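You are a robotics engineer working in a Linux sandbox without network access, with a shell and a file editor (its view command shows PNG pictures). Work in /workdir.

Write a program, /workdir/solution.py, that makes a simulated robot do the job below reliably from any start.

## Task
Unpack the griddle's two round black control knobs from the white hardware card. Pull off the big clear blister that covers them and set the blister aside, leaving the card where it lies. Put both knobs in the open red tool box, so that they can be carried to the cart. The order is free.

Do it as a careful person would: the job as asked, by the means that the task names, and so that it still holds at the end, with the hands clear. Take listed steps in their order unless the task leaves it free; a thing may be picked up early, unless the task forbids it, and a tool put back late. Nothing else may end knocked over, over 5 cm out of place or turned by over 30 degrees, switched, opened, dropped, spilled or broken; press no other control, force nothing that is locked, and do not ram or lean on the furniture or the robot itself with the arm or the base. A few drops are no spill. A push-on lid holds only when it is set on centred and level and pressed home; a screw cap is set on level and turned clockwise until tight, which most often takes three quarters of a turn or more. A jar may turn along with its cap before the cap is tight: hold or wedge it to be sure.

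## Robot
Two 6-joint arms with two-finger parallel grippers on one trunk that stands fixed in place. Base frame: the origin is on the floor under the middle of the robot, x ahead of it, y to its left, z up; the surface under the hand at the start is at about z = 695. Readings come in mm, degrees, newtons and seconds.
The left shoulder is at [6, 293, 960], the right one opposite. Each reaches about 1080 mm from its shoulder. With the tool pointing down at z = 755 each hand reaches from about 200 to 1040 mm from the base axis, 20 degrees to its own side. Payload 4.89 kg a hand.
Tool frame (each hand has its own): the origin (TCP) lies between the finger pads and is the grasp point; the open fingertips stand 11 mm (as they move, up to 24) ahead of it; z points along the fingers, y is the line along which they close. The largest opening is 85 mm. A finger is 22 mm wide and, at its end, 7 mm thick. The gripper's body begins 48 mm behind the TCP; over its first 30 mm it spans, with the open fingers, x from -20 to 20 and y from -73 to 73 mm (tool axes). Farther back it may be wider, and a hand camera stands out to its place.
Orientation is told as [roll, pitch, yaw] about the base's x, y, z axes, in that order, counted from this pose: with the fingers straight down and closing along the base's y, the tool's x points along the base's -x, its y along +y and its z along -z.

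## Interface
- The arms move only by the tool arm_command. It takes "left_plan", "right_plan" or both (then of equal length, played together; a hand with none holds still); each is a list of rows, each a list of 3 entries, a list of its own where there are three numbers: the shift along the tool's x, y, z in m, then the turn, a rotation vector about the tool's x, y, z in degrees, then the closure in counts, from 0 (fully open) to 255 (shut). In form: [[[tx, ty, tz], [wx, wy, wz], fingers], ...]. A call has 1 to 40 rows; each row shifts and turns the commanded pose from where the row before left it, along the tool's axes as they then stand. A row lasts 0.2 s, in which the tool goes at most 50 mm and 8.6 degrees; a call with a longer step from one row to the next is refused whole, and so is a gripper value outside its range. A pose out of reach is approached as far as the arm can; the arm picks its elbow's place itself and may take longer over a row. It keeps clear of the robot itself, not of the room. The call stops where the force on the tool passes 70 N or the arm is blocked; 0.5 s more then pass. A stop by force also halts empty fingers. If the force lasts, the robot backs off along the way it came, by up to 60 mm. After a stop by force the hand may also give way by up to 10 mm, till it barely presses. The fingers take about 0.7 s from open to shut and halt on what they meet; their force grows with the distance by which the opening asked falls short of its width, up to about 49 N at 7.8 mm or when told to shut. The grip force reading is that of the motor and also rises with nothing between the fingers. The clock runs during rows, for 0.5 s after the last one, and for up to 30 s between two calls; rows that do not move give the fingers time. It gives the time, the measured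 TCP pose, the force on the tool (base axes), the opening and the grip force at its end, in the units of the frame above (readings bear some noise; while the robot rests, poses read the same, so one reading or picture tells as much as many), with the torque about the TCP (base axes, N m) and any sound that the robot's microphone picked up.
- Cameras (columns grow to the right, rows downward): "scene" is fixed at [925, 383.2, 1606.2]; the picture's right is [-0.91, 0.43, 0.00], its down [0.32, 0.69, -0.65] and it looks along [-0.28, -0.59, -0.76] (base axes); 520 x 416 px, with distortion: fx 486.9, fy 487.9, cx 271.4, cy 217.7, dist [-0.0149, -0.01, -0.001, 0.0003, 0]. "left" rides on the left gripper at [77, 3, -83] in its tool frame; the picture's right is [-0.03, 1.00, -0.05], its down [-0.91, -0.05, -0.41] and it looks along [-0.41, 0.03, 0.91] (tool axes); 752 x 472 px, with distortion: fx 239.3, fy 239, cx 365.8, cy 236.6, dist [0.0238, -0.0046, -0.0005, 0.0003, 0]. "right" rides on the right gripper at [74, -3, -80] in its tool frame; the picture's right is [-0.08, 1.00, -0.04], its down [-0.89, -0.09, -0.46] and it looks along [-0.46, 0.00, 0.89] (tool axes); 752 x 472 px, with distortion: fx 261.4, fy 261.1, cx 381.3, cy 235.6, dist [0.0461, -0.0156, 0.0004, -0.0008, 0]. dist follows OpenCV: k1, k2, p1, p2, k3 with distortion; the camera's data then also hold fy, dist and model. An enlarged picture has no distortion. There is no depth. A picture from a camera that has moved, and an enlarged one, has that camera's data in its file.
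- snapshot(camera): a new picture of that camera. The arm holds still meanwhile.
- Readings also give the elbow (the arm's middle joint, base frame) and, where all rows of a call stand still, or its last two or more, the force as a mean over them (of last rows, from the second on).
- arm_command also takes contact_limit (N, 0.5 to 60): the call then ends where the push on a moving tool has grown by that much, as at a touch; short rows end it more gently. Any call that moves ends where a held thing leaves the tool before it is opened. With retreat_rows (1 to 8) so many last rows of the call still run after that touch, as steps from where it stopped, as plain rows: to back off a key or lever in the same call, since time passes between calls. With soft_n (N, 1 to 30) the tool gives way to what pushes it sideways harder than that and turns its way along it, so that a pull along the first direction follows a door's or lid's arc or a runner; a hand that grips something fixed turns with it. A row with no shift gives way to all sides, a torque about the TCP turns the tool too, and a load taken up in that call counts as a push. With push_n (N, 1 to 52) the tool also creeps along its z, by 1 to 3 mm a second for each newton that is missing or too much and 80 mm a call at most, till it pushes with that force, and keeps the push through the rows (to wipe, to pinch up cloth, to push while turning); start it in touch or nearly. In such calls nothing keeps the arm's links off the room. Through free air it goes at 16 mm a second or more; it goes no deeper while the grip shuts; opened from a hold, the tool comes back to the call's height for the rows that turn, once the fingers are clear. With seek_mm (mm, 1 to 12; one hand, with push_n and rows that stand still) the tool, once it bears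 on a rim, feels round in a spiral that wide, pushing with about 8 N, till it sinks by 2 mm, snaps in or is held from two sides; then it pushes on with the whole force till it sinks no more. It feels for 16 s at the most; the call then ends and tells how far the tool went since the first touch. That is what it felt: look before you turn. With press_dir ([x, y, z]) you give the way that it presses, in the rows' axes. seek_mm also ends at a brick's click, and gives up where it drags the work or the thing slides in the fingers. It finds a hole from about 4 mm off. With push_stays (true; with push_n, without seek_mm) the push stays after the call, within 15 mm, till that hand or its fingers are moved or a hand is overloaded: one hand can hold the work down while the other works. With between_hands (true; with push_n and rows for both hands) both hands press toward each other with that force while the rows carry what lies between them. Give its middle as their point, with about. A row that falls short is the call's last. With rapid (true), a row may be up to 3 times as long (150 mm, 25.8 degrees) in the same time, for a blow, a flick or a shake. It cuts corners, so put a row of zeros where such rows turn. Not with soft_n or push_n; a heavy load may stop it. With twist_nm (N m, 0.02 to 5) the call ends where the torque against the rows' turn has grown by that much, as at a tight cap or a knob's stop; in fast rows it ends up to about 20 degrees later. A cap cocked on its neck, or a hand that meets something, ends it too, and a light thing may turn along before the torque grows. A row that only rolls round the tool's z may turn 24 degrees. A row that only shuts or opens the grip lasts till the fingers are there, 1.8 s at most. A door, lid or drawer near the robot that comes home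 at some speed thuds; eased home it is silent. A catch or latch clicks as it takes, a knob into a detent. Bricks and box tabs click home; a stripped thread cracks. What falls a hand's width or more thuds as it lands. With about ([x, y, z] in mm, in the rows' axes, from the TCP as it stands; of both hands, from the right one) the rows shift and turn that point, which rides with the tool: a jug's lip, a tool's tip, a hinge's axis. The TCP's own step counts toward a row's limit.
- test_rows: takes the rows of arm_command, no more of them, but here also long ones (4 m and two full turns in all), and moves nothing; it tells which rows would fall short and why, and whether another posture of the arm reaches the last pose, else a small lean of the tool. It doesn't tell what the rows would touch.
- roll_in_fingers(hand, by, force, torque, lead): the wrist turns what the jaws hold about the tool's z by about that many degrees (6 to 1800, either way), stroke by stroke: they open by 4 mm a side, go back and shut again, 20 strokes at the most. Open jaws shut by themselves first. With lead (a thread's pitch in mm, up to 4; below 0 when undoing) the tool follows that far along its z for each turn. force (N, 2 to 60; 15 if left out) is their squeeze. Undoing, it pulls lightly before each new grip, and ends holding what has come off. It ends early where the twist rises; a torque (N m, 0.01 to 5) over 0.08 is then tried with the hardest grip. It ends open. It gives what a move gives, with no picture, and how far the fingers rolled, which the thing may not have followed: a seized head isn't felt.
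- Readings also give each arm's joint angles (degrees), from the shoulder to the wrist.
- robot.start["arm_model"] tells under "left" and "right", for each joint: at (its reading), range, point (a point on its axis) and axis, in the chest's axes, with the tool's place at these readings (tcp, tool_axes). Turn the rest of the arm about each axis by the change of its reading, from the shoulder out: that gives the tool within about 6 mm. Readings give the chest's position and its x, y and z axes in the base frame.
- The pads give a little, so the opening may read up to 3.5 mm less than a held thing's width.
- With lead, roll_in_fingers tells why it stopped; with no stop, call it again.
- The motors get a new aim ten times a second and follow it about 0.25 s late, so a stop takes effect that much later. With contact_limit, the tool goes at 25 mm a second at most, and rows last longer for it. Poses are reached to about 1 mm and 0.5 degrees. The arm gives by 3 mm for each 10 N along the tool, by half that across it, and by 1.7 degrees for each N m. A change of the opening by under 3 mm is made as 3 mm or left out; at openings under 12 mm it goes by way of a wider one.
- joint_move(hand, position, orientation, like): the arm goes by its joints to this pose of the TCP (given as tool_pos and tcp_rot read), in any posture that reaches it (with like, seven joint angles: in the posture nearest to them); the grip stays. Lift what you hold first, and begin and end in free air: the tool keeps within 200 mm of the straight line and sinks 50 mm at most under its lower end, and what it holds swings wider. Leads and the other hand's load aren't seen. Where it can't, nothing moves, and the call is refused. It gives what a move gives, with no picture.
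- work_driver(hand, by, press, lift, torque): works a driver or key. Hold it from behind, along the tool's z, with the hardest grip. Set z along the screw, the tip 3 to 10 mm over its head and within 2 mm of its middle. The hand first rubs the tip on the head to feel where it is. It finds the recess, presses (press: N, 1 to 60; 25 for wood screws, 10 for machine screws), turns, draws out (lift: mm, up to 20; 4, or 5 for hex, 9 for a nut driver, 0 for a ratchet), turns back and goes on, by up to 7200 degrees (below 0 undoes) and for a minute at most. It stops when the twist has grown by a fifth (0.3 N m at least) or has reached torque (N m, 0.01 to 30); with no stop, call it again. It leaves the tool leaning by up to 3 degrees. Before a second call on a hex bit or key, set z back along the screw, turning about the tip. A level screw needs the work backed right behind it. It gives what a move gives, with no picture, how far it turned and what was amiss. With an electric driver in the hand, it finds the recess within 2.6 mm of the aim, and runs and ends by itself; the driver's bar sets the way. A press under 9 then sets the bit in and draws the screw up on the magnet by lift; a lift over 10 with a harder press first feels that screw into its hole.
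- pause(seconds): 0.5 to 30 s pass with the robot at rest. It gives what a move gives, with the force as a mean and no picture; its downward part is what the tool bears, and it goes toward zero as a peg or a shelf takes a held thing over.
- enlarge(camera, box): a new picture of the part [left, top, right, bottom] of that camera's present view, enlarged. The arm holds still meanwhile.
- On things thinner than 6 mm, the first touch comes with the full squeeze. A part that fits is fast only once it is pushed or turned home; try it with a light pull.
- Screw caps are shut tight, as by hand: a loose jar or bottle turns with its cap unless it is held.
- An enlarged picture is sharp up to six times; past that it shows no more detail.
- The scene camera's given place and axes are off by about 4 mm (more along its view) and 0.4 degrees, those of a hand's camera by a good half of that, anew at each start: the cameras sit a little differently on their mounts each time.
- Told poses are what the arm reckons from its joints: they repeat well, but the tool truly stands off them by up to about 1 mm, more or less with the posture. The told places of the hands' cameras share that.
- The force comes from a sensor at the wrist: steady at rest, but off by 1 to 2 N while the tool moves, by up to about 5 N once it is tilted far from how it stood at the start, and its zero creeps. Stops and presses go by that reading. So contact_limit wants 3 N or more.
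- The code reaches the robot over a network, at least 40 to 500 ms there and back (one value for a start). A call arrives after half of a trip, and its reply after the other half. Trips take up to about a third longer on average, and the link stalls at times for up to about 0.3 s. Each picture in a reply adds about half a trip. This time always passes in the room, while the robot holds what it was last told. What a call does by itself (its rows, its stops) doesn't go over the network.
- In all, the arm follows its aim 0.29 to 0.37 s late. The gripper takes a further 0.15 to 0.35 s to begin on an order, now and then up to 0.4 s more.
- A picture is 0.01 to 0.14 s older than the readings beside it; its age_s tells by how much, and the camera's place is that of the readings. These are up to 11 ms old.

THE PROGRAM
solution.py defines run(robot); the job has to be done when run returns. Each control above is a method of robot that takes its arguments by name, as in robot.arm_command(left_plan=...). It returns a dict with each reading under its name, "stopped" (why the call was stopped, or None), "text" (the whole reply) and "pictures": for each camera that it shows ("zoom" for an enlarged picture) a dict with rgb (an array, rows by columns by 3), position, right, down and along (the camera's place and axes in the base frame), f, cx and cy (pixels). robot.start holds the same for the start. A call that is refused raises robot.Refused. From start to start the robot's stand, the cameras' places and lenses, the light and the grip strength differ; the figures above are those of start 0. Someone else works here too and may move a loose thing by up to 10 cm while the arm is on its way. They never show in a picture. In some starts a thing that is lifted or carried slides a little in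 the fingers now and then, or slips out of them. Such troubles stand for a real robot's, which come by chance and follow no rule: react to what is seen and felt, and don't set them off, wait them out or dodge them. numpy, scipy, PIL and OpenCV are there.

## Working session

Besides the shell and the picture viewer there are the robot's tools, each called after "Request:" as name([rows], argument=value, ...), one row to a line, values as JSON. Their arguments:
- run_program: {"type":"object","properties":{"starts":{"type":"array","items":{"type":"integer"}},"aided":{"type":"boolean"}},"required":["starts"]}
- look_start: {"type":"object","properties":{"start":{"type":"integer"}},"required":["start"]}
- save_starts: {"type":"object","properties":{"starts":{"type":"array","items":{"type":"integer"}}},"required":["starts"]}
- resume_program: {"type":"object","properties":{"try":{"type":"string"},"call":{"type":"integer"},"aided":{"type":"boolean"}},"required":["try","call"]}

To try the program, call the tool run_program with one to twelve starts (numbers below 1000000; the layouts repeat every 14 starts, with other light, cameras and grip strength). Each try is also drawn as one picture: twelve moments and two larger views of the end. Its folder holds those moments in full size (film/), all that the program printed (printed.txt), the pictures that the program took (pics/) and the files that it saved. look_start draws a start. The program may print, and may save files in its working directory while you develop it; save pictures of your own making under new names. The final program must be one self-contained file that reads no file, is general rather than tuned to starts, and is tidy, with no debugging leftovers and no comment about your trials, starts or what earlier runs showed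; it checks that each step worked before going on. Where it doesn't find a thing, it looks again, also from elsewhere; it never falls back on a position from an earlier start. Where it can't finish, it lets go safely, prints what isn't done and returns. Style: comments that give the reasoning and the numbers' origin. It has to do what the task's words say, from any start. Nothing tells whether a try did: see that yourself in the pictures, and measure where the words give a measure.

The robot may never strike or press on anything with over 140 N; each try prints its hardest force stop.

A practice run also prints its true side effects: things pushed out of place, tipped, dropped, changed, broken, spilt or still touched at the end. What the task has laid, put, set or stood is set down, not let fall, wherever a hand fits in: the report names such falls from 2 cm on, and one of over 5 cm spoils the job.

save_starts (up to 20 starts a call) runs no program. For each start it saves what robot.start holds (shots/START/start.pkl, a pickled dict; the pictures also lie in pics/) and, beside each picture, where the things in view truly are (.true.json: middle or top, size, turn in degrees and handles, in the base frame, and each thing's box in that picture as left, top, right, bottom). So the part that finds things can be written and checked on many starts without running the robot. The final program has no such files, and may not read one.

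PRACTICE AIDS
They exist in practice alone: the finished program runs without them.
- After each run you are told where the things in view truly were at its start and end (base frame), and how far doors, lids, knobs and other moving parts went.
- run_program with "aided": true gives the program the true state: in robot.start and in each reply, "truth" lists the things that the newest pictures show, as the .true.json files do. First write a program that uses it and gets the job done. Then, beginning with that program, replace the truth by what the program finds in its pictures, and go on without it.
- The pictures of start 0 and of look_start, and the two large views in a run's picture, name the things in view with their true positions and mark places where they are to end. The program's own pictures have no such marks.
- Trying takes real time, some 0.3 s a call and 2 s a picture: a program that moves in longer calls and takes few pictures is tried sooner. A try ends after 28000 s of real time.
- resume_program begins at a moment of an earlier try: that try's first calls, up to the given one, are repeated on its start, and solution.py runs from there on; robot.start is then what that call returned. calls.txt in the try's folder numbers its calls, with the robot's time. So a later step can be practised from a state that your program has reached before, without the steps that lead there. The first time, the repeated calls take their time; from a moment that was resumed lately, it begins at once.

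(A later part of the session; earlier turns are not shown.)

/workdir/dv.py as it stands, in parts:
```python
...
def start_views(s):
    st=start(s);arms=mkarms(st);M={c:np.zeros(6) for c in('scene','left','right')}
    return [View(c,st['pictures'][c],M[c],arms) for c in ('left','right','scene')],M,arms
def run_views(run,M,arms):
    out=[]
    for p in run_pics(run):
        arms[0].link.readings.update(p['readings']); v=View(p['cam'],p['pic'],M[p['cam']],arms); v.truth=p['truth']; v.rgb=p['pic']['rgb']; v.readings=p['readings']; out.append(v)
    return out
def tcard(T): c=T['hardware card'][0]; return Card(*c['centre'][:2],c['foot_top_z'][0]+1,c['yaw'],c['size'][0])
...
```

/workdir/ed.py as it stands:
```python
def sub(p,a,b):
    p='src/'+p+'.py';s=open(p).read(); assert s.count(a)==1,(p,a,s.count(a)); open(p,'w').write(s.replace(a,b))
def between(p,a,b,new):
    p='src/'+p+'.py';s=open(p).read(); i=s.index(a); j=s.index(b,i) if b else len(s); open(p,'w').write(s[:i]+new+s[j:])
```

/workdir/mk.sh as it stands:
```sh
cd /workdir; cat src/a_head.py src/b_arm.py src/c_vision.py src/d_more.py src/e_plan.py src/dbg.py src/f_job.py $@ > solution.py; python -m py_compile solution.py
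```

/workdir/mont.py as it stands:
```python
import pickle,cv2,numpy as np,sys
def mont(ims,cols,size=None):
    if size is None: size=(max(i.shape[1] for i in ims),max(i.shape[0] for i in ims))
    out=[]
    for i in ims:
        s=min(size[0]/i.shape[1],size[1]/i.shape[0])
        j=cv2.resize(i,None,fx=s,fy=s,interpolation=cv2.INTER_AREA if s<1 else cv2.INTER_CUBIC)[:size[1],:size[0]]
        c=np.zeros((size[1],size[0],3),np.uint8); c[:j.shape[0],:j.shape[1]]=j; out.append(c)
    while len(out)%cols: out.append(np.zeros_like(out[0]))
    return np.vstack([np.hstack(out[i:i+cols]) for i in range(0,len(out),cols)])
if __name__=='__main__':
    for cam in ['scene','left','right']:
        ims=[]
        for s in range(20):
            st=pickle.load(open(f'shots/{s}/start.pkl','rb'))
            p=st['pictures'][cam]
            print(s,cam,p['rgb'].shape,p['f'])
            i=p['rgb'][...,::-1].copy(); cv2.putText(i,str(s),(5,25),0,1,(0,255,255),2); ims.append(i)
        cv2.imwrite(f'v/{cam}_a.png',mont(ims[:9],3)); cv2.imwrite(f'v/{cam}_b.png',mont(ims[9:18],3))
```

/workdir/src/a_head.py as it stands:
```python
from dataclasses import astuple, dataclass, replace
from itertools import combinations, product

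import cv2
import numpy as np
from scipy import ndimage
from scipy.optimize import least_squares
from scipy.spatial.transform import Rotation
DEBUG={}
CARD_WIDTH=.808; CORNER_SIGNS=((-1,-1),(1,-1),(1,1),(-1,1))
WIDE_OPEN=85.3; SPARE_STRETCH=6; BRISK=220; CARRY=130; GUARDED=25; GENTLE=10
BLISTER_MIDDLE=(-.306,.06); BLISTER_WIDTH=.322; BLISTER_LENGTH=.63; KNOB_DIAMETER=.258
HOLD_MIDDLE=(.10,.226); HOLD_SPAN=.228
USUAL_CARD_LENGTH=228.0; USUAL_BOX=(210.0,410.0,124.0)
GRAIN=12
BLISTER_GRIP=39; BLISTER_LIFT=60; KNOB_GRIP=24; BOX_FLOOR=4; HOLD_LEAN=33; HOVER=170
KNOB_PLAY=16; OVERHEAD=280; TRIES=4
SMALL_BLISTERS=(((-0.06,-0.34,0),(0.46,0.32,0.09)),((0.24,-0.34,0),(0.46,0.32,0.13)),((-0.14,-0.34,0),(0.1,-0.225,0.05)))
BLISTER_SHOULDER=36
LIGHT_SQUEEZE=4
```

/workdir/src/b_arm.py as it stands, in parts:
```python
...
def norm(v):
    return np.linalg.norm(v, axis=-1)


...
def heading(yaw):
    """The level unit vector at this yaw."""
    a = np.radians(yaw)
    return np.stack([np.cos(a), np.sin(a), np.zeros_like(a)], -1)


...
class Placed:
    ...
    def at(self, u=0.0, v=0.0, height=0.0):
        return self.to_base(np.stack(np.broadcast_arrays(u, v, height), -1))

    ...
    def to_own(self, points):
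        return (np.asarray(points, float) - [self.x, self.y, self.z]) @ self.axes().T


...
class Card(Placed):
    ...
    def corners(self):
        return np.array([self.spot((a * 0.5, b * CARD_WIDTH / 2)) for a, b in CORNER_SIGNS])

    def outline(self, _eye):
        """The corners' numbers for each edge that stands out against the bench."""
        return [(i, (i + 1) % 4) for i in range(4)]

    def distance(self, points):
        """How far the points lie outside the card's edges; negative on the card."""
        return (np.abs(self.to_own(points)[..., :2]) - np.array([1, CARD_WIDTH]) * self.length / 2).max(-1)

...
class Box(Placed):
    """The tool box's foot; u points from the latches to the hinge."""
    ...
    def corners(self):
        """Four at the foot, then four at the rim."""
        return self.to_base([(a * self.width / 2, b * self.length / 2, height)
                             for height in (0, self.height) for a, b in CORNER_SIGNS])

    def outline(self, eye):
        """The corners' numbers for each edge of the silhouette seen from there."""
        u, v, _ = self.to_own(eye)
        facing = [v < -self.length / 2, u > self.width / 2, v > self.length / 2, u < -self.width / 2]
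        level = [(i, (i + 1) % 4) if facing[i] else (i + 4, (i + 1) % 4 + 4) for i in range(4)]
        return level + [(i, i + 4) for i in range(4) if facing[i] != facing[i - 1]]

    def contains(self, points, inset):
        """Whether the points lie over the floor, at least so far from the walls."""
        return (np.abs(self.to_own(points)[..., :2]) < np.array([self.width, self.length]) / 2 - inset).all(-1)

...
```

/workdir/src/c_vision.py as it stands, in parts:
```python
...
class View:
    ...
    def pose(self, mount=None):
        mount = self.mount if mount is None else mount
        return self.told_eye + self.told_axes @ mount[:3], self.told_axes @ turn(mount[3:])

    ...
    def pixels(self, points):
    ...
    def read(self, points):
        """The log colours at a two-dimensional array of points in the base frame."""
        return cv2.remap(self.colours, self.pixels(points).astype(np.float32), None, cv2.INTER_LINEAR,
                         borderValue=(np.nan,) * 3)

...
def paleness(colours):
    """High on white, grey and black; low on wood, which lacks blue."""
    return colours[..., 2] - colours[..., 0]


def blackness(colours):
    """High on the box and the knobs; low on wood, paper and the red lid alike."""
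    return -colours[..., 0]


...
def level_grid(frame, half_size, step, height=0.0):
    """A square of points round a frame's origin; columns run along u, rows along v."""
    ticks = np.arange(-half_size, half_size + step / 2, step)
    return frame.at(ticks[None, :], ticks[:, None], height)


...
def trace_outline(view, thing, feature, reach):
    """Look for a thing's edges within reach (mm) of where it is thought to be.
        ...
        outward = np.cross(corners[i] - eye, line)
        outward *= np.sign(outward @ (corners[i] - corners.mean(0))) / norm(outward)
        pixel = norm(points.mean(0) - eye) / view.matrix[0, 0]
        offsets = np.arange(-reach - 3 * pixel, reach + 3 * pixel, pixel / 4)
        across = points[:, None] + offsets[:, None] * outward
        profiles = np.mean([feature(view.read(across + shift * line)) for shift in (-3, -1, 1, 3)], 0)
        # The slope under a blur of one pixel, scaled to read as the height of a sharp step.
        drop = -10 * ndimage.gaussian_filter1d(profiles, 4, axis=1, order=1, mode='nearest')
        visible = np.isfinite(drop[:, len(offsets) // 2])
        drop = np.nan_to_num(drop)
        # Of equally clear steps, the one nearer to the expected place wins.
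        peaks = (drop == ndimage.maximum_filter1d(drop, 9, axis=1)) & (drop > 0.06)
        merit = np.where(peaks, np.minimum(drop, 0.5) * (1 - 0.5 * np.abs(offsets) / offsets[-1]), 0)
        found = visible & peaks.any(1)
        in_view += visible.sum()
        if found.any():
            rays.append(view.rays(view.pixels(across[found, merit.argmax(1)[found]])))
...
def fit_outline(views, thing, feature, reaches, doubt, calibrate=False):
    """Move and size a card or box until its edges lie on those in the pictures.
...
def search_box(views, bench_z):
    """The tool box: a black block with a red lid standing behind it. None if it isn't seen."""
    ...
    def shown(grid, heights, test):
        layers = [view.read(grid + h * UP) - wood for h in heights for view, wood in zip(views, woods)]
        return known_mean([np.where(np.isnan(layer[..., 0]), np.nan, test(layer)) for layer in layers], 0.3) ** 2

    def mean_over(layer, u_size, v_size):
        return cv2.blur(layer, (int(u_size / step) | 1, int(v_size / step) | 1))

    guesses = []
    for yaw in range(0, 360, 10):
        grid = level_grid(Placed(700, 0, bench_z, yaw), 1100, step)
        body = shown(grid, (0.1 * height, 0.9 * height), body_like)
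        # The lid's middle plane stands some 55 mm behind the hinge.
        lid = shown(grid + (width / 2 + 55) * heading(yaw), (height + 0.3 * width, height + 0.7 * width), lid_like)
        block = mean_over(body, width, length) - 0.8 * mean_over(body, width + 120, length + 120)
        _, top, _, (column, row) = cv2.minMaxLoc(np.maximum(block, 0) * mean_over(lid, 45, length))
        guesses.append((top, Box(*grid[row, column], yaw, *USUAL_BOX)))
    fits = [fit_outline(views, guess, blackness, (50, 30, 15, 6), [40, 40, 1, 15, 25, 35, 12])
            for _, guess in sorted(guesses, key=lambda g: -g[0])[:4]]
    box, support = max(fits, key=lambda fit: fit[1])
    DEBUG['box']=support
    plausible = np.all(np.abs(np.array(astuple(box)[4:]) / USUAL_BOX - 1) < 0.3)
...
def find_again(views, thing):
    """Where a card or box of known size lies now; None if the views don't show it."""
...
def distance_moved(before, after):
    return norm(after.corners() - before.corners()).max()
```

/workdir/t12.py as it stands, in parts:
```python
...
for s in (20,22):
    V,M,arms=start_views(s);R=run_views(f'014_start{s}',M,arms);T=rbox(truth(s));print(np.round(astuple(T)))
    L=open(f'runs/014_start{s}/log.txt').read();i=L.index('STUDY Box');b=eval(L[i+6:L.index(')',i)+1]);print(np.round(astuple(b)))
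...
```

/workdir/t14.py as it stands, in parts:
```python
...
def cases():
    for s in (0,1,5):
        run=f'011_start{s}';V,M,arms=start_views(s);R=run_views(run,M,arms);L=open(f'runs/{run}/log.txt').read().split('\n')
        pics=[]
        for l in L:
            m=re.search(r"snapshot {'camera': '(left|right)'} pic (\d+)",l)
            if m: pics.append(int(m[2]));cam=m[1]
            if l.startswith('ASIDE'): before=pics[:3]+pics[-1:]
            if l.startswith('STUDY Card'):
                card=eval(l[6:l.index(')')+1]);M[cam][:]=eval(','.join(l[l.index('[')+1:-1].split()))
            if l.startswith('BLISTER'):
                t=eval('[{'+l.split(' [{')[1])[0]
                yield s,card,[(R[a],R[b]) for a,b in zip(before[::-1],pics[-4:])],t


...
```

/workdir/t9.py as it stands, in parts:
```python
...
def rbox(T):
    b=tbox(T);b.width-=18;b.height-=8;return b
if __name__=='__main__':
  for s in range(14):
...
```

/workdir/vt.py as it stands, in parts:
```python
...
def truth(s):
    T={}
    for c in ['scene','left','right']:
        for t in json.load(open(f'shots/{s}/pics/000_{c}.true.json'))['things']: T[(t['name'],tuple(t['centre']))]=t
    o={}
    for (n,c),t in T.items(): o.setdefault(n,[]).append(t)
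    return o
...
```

View /workdir/v/a.png

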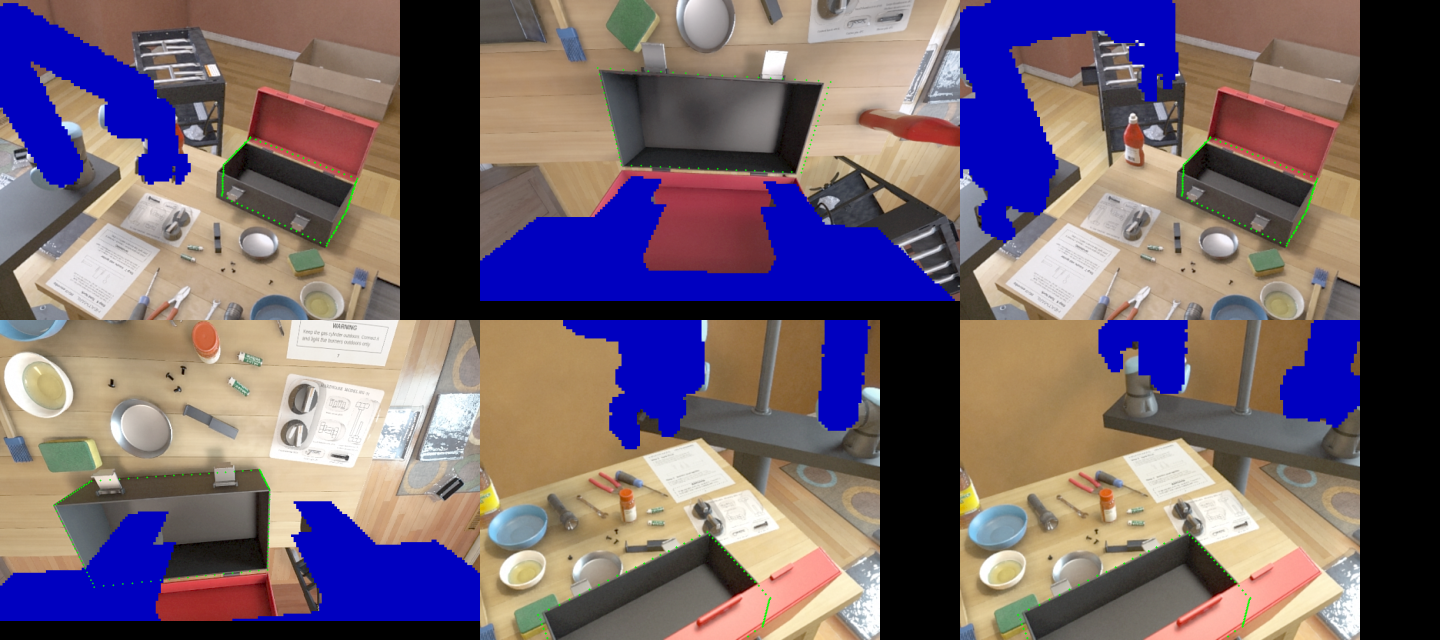

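```bash
cd /workdir && cat > t15.py <<'E'
from dv import *
from t9 import rbox
import re,pickle,os,dv
RUNS=[f'014_start{s}' for s in range(20,28)]+['011_start0','012_start1','012_start2','010_start3','010_start4','011_start5','013_start8','013_start9','013_start10','009_start12','013_start13']
def load(run):
    s=int(run.split('start')[1]);V,M,arms=start_views(s);R=run_views(run,M,arms);L=open(f'runs/{run}/log.txt').read().split('\n');pics=[];checks=[];study=None;z=None
    for l in L:
        m=re.search(r"snapshot {'camera': '(\w+)'} pic (\d+)",l)
        if m: pics.append(int(m[2]))
        if l.startswith('STUDY Card') and not study:
            card=eval(l[6:l.index(')')+1]);hv=[R[i] for i in pics if R[i].camera!='scene'][-3:]
            card,_=fit_outline(hv+[R[pics[-1]]],card,paleness,(10,4,2),[20,20,10,5,10],calibrate=True)
        if l.startswith('box '):
            if study: checks.append([R[i] for i in pics[-2:]])
            else: study=hv+[R[i] for i in pics[-2:]]
    T=truth(s)
    return s,V,study,checks[:3],card,rbox(T)
if __name__=='__main__':
    F={'b':blackness,'bp':lambda c:(blackness(c)+paleness(c))/2,'b2':lambda c:blackness(c)/2,'bpp':lambda c:(blackness(c)/2+paleness(c))/1.5}
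    for run in RUNS[int(sys.argv[1])::2]:
        s,V,study,checks,card,T=load(run);o=[]
        for n,f in F.items():
            r=np.random.default_rng(0);ok=0;S=[]
            for k in range(8):
                g=Box(*(T.at()+r.normal(0,18,3))[:2],card.z-1,T.yaw+r.normal(0,3),*USUAL_BOX)
                b,sup=fit_outline(study,g,f,(40,25,12,6),[30,30,1,8,25,35,12]);e=distance_moved(b,T);ok+=e<14;S.append((sup,e))
            o.append(f'{n} {ok} {max(S)[0]:.2f} {max(S)[1]:.0f}')
        print(s,' | '.join(o),flush=True)
E
python t15.py 0 > o1.txt & python t15.py 1 > o2.txt; wait; cat o1.txt o2.txt
```

```text
20 b 0 0.70 22 | bp 0 0.63 35 | b2 0 0.63 33 | bpp 0 0.63 35
22 b 7 0.87 5 | bp 8 0.87 4 | b2 7 0.85 5 | bpp 8 0.81 4
24 b 8 0.87 4 | bp 8 0.86 3 | b2 8 0.86 4 | bpp 8 0.85 3
26 b 7 0.85 6 | bp 7 0.92 5 | b2 7 0.83 6 | bpp 7 0.88 6
0 b 8 0.83 3 | bp 8 0.82 3 | b2 8 0.82 3 | bpp 8 0.80 3
2 b 8 0.94 6 | bp 8 0.93 6 | b2 8 0.93 6 | bpp 7 0.87 7
4 b 8 0.89 4 | bp 8 0.89 4 | b2 8 0.89 4 | bpp 8 0.88 4
8 b 8 0.87 4 | bp 8 0.90 4 | b2 8 0.87 4 | bpp 8 0.89 5
10 b 8 0.95 8 | bp 8 0.91 8 | b2 8 0.95 8 | bpp 8 0.88 8
13 b 7 0.91 4 | bp 8 0.88 4 | b2 8 0.81 7 | bpp 8 0.84 4
21 b 8 0.86 3 | bp 8 0.86 4 | b2 8 0.86 3 | bpp 8 0.86 4
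23 b 8 0.94 4 | bp 8 0.94 5 | b2 8 0.92 4 | bpp 8 0.94 6
25 b 8 0.95 5 | bp 8 0.96 5 | b2 8 0.94 5 | bpp 8 0.94 5
27 b 8 0.96 4 | bp 8 0.96 5 | b2 8 0.94 4 | bpp 8 0.96 7
1 b 8 0.84 5 | bp 8 0.84 5 | b2 7 0.83 5 | bpp 8 0.81 5
3 b 8 0.91 7 | bp 8 0.93 7 | b2 8 0.90 8 | bpp 8 0.93 7
5 b 8 0.80 5 | bp 8 0.82 6 | b2 8 0.77 6 | bpp 8 0.83 7
9 b 7 0.93 9 | bp 3 0.82 7 | b2 6 0.81 7 | bpp 5 0.80 21
12 b 7 0.90 6 | bp 7 0.88 6 | b2 7 0.88 6 | bpp 7 0.84 7
```

```bash
cd /workdir && grep -h -E "^(card|STUDY Card|TOUCH|knobs)" runs/014_start20/log.txt | sed -E 's/([0-9]+\.[0-9]{1,2})[0-9]+/\1/g' | head -10; cat > t12.py <<'E'
from t15 import *
s,V,study,checks,card,T=load('014_start20');print(tcard(truth(20)),card,[ (v.camera,v.mount.round(2)) for v in V])
b,sup=fit_outline(study,T,blackness,(8,4),[30,30,1,8,25,35,12]);print(np.round(astuple(b)),sup)
ims=[]
for v in study[:1]+study[3:]:
    im=img(v.colours);im=cv2.resize((255*(im/255)**.7).astype(np.uint8),None,fx=2,fy=2);b=T;P=v.pixels(b.corners())*2+.5
    for i,j in b.outline(v.eye):
        for p in v.pixels(np.linspace(b.corners()[i],b.corners()[j],20))*2+1: cv2.circle(im,tuple(p.astype(int).tolist()),1,(0,255,0),-1)
    lo=np.maximum(P.min(0)-40,0).astype(int);hi=(P.max(0)+40).astype(int)
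    ims.append(im[lo[1]:hi[1],lo[0]:hi[0]])
cv2.imwrite('v/a.png',mont(ims,3,(480,320)))
E
python t12.py
```

```text
card Card(x=442.01, y=452.45, z=759.78, yaw=188.60, length=230.57) [1.0, 1.0] 2.90
card Card(x=441.37, y=448.19, z=759.78, yaw=188.76, length=230.57) [1.0, 1.0] 4.70
card Card(x=438.83, y=452.00, z=759.78, yaw=188.57, length=230.57) [0.9, 0.9] 5.04
STUDY Card(x=439.64, y=450.53, z=762.51, yaw=188.50, length=230.67) 0.87 [-0.2 -1.3 -0.3  0.1 -0.  -0. ]
card Card(x=438.94, y=450.43, z=762.51, yaw=188.49, length=230.67) [0.9, 0.9] 0.72
TOUCH 1.54
STUDY Card(x=439.63, y=450.49, z=764.06, yaw=188.62, length=228.85) 1.0 [-0.1 -1.2  0.4  0.1 -0.  -0.2]
card Card(x=439.28, y=451.07, z=764.06, yaw=188.64, length=228.85) [0.9, 0.9] 0.72
knobs [[514.1, 415.5, 764.1], [505.1, 483.0, 764.1]] [(0.92, 0.66), (0.92, 0.73)]
knobs [[517.6, 414.5, 764.1], [642.1, 507.5, 764.1]] [(0.79, 0.77), (0.63, 0.93)]
Card(x=440.0, y=450.0, z=763.0, yaw=-171.0, length=227.0) Card(x=439.67379029729125, y=450.50903433609506, z=764.0651526206354, yaw=188.4626332457079, length=229.51219387175195) [('left', array([-0.2 , -1.12, -0.28,  0.09, -0.04, -0.  ])), ('right', array([0., 0., 0., 0., 0., 0.])), ('scene', array([ 0.55, -1.06,  0.38,  0.24,  0.13, -0.03]))]
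[763. 743. 762.  89. 205. 424. 130.] 0.6590909090909091
```

View /workdir/v/a.png

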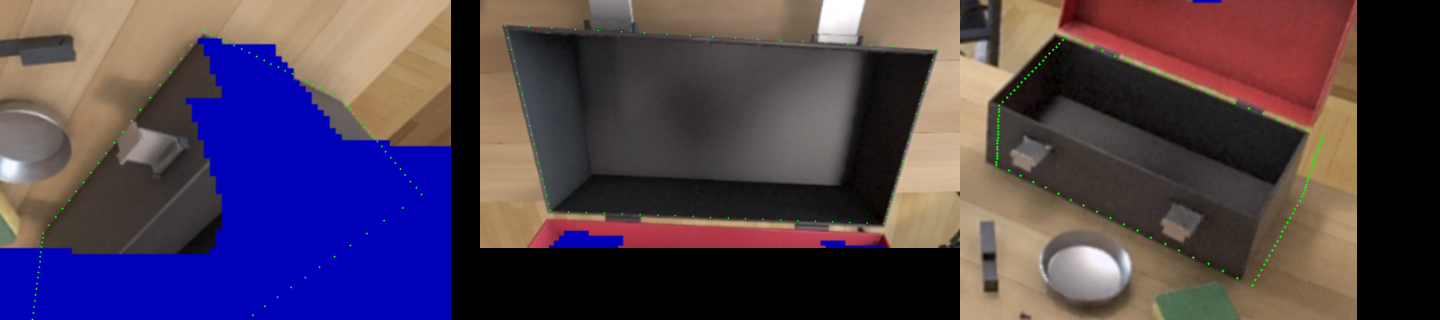

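```bash
cd /workdir; python - <<'E'
from ed import *
sub('b_arm','''    def distance(self, points):''','''    def hides(self, points, _eye):
        return np.zeros(len(points), bool)

    def distance(self, points):''')
sub('b_arm','''    def contains(self, points, inset):''','''    def hides(self, points, eye):
        """Whether the lid stands between the eye and these points of the outline."""
        own, eye = self.to_own(points), self.to_own(eye)
        share = (self.width / 2 + LID_BEHIND - own[:, :1]) / np.maximum(eye[0] - own[:, :1], 1e-6)
        _, v, height = (own + share * (eye - own)).T
        return (share[:, 0] < 1) & (np.abs(v) < self.length / 2 + 15) & (height < self.height + self.width + 15)

    def contains(self, points, inset):''')
sub('c_vision',"visible = np.isfinite(drop[:, len(offsets) // 2])","visible = np.isfinite(drop[:, len(offsets) // 2]) & ~thing.hides(points, eye)")
sub('c_vision','''        # The lid's middle plane stands some 55 mm behind the hinge.
        lid = shown(grid + (width / 2 + 55) * heading(yaw), (height + 0.3 * width, height + 0.7 * width), lid_like)''','''        lid = shown(grid + (width / 2 + LID_BEHIND) * heading(yaw), height + np.array([0.3, 0.7]) * width, lid_like)''')
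open('src/a_head.py','a').write('LID_BEHIND=55\n')
s=open('t15.py').read();s=s[:s.index("if __name__")].replace('(10,4,2),[20,20,10','(30,14,5,2),[20,20,10').replace("card,_=fit","card,DEBUG['cs']=fit")+'''if __name__=='__main__':
    for run in RUNS[int(sys.argv[1])::2]:
        s,V,study,checks,card,T=load(run);r=np.random.default_rng(0);ok=0;S=[]
        for k in range(6):
            g=Box(*(T.at()+r.normal(0,18,3))[:2],card.z-1,T.yaw+r.normal(0,3),*USUAL_BOX)
            b,sup=fit_outline(study,g,blackness,(40,25,12,6),[30,30,1,8,25,35,12]);e=distance_moved(b,T);ok+=e<14;S.append((sup,e,k,b))
        b=max(S)[3];sb=search_box(study[-2:],card.z);o=[]
        for c in checks:
            f=find_again(c,b);a=DEBUG['again'][0];g=replace(b,x=b.x+r.normal(0,50),y=b.y+r.normal(0,50));f2=find_again(c,g);o.append((a,f and round(distance_moved(f,b)),DEBUG['again'][0],f2 and round(distance_moved(f2,b))))
        print(s,round(DEBUG['cs'],2),V[2].mount[3:].round(1),f'{ok} {max(S)[0]:.2f} {max(S)[1]:.0f}',sb and round(distance_moved(sb,T)),o,flush=True)
'''
open('t15.py','w').write(s)
E
python t15.py 0 > o1.txt & python t15.py 1 > o2.txt; wait; cat o1.txt o2.txt
```

```text
20 0.83 [ 0.2  0.3 -0.1] 5 0.66 24 26 [(0.59, 1, 0.32, 3), (0.61, 2, 0.2, 2), (0.71, 11, 0.48, 11)]
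22 0.96 [-0.  -0.2 -0.1] 6 0.96 4 4 [(0.88, 3, 0.32, None), (0.91, 3, 0.36, 162)]
24 1.0 [-0.1 -0.2  0. ] 6 0.96 4 4 [(0.91, 1, 0.43, 5), (0.91, 1, 0.34, 1)]
26 0.99 [-0.  0. -0.] 5 0.85 6 7 [(0.95, 6, 0.58, 53), (0.96, 4, 0.26, None)]
0 1.0 [-0.2 -0.1  0.1] 6 0.94 4 4 []
2 1.0 [0.  0.2 0. ] 6 0.94 6 6 [(0.96, 2, 0.33, 2), (0.95, 1, 0.36, 1), (0.96, 3, 0.96, 3)]
4 1.0 [0.1 0.3 0. ] 6 0.89 4 4 [(0.69, 3, 0.53, 3), (0.71, 4, 0.66, 54)]
8 1.0 [0.  0.3 0. ] 6 0.87 4 4 [(0.82, 1, 0.52, 1), (0.66, 9, 0.28, 4), (0.76, 1, 0.75, 1)]
10 1.0 [-0.2 -0.1 -0. ] 6 0.95 8 7 [(0.94, 1, 0.31, 1), (0.87, 1, 0.38, 1), (0.88, 1, 0.89, 1)]
13 1.0 [ 0.2 -0.1 -0. ] 5 0.91 4 8 [(0.76, 3, 0.47, 12), (0.92, 1, 0.26, 1), (0.85, 1, 0.75, 8)]
21 1.0 [-0.1 -0.   0. ] 6 0.86 3 5 [(0.78, 3, 0.28, 3), (0.85, 3, 0.42, 2)]
23 1.0 [ 0.1  0.2 -0.1] 6 0.94 4 4 [(0.92, 3, 0.36, 3), (0.98, 3, 0.31, 3)]
25 1.0 [0.  0.2 0. ] 6 0.96 5 5 [(0.86, 1, 0.42, 1), (0.9, 1, 0.31, 1), (0.82, 1, 0.57, 1)]
27 1.0 [ 0.1 -0.1 -0. ] 6 0.96 4 5 [(0.98, 2, 0.62, 9), (1.0, 3, 0.36, 3)]
1 0.99 [-0.1 -0.2  0.2] 6 0.94 5 7 [(0.81, 2, 0.81, 2), (0.91, 2, 0.27, 2), (0.8, 4, 0.8, 4)]
3 1.0 [-0.3  0.   0. ] 6 0.90 6 11 [(0.86, 1, 0.53, 1), (0.86, 1, 0.4, 1), (0.86, 1, 0.86, 1)]
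5 0.99 [-0.3 -0.   0. ] 6 0.94 5 11 []
9 1.0 [ 0.1 -0.2  0. ] 5 0.93 9 16 [(0.97, 2, 0.53, 2), (0.85, 1, 0.54, 1), (0.89, 5, 0.73, 5)]
12 1.0 [0.1 0.3 0. ] 5 0.91 6 7 []
```

```bash
cd /workdir && cat > t12.py <<'E'
from t15 import *
s,V,study,checks,card,T=load('014_start20');V[2].mount[:]=0;c=tcard(truth(20))
ims=[]
for v in (V[2],study[-1]):
    print(v.told_eye,v.told_axes[:,2],v.matrix[:2].ravel(),v.distortion)
    col=v.read(level_grid(c,160,1));im=img(col);a,b=int(c.length/2),int(c.length*.404);cv2.rectangle(im,(160-a,160-b),(160+a,160+b),(0,255,0));ims+=[im,cv2.cvtColor(np.clip(200+np.nan_to_num(paleness(col))*300,0,255).astype(np.uint8),8)]
cv2.imwrite('v/a.png',mont(ims,4))
E
python t12.py
```

```text
[1094.3 -324.1 1875.1] [-0.4117  0.631  -0.6575] [548.5   0.  263.4   0.  547.2 217. ] [-0.0078 -0.006   0.0004  0.0007  0.    ]
[1094.3 -324.1 1875.1] [-0.4117  0.631  -0.6575] [548.5   0.  263.4   0.  547.2 217. ] [-0.0078 -0.006   0.0004  0.0007  0.    ]
```

View /workdir/v/a.png

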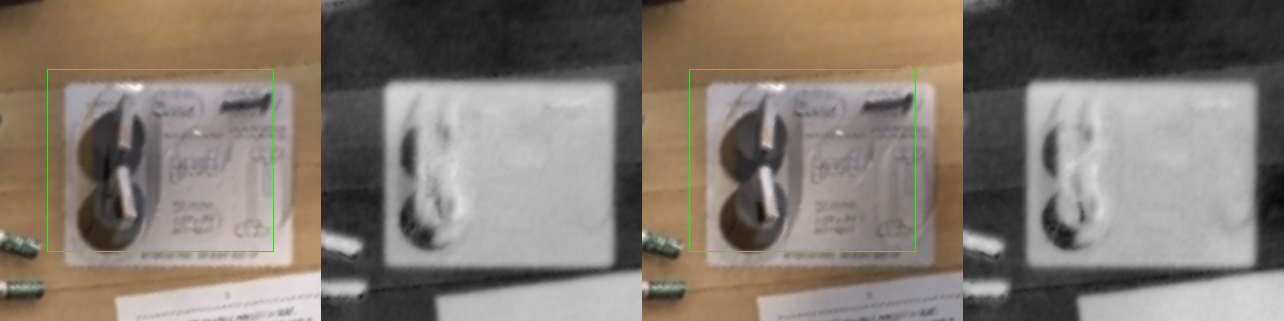

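```bash
cd /workdir && cat > t12.py <<'E'
from t15 import *
s,V,study,checks,card,T=load('014_start20');V[2].mount[:]=0;v=study[-1];print([x.camera for x in study])
for r in (30,30,14,5,2):
    rays,e,n=trace_outline(v,card,paleness,r);C=card.corners();eye,ax=v.pose();N=np.cross(C[e[:,0]]-eye,C[e[:,1]]-eye);m=(rays@ax.T*N).sum(-1)/norm(N)*548
    card,sup=fit_outline(study[:3]+[v],card,paleness,(r,),[20,20,10,5,10],calibrate=True);print(r,[np.percentile(m[e[:,0]==k],[20,80]).round(1).tolist() for k in set(e[:,0])],round(sup,2),v.mount.round(2))
E
python t12.py; grep snapshot runs/014_start20/log.txt | head -7
```

```text
['left', 'left', 'left', 'left', 'scene']
30 [[-4.5, -4.0], [4.8, 5.2], [4.8, 5.1], [-6.1, -5.8]] 0.98 [ 2.97 -0.88  0.42  0.18  0.72  0.02]
30 [[-0.1, 0.4], [-0.1, 0.1], [0.2, 0.4], [-0.2, 0.1]] 1.0 [ 2.95 -0.92  0.6   0.16  0.73  0.06]
14 [[0.1, 0.3], [-0.2, 0.0], [0.2, 0.5], [-0.2, 0.0]] 1.0 [ 2.95 -0.93  0.63  0.16  0.73  0.05]
5 [[-0.0, 0.2], [-0.1, 0.0], [0.1, 0.4], [-0.1, -0.1]] 1.0 [ 2.89 -0.88  0.53  0.16  0.73  0.04]
2 [[0.0, 0.3], [-0.2, 0.0], [0.2, 0.5], [-0.2, 0.0]] 1.0 [ 2.88 -0.86  0.56  0.16  0.73  0.03]
2 6.8 snapshot {'camera': 'left'} pic 0
6 20.0 snapshot {'camera': 'left'} pic 1
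8 24.6 snapshot {'camera': 'left'} pic 2
11 33.2 snapshot {'camera': 'left'} pic 3
12 33.2 snapshot {'camera': 'scene'} pic 4
15 39.6 snapshot {'camera': 'left'} pic 5
16 39.6 snapshot {'camera': 'scene'} pic 6
```

```bash
cd /workdir && cat mk.sh && wc -l src/*.py && cat src/a_head.py src/dbg.py
```

```text
cd /workdir; cat src/a_head.py src/b_arm.py src/c_vision.py src/d_more.py src/e_plan.py src/dbg.py src/f_job.py $@ > solution.py; python -m py_compile solution.py
   21 src/a_head.py
    9 src/aided_head.py
   95 src/aided_job.py
  347 src/b_arm.py
  298 src/c_vision.py
  153 src/d_more.py
   26 src/dbg.py
  222 src/e_plan.py
  453 src/f_job.py
   25 src/x_drop.py
   20 src/x_dropb.py
 1669 total
from dataclasses import astuple, dataclass, replace
from itertools import combinations, product

import cv2
import numpy as np
from scipy import ndimage
from scipy.optimize import least_squares
from scipy.spatial.transform import Rotation
DEBUG={}
CARD_WIDTH=.808; CORNER_SIGNS=((-1,-1),(1,-1),(1,1),(-1,1))
WIDE_OPEN=85.3; SPARE_STRETCH=6; BRISK=220; CARRY=130; GUARDED=25; GENTLE=10
BLISTER_MIDDLE=(-.306,.06); BLISTER_WIDTH=.322; BLISTER_LENGTH=.63; KNOB_DIAMETER=.258
HOLD_MIDDLE=(.10,.226); HOLD_SPAN=.228
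USUAL_CARD_LENGTH=228.0; USUAL_BOX=(210.0,410.0,124.0)
GRAIN=12
BLISTER_GRIP=39; BLISTER_LIFT=60; KNOB_GRIP=24; BOX_FLOOR=4; HOLD_LEAN=33; HOVER=170
KNOB_PLAY=16; OVERHEAD=280; TRIES=4
SMALL_BLISTERS=(((-0.06,-0.34,0),(0.46,0.32,0.09)),((0.24,-0.34,0),(0.46,0.32,0.13)),((-0.14,-0.34,0),(0.1,-0.225,0.05)))
BLISTER_SHOULDER=36
LIGHT_SQUEEZE=4
LID_BEHIND=55

import pickle as _pk
_log=open('log.txt','w'); _pics=[]; TRUTH={}
def dbg(*a): print(*a,file=_log,flush=True)
def _note(r):
    seen={}
    for t in r.get('truth') or []: seen.setdefault(t['name'],[]).append(t)
    TRUTH.update(seen)
_call=Link.call
def _dcall(self,control,**kw):
    r=_call(self,control,**kw); _note(r); R=self.readings
    _dcall.n+=1
    if control=='arm_command':
        h='left' if 'left_plan' in kw else 'right'
        tail=r['text'].split('chest axes')[1].split(']]',1)[1].strip().replace('\n',' | ')
        dbg(_dcall.n,R['clock'],h[0],len(kw[h+'_plan']),R[h+'_tool_pos'],R[h+'_tcp_rot'],'F',R[h+'_wrist_force'],'w',R[h+'_grip_width'],R[h+'_grip_force'],tail.replace("the force on the tool changed by as much as was asked; the commanded pose now lies on the row's line, as far along as the tool got",'TOUCH'),
            *(['#',[(t['centre'],t['tilt']) for n in('knob blister','control knob') for t in TRUTH.get(n,[])]] if TRUTH else []))
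    elif r.get('pictures'):
        for k,p in r['pictures'].items():
            _pics.append(dict(cam=kw['camera'],kind=k,call=_dcall.n,truth=r.get('truth'),readings={a:b for a,b in R.items() if a.startswith(('left_','right_'))},meta={a:b for a,b in p.items() if a!='rgb'}))
        _pk.dump(_pics,open('pics.pkl','wb')); dbg(_dcall.n,R['clock'],control,kw,'pic',len(_pics)-1)
    else: dbg(_dcall.n,control,r['text'][:200] if control=='test_rows' else '')
    return r
_dcall.n=0
Link.call=_dcall
np.set_printoptions(precision=1,suppress=True)
```

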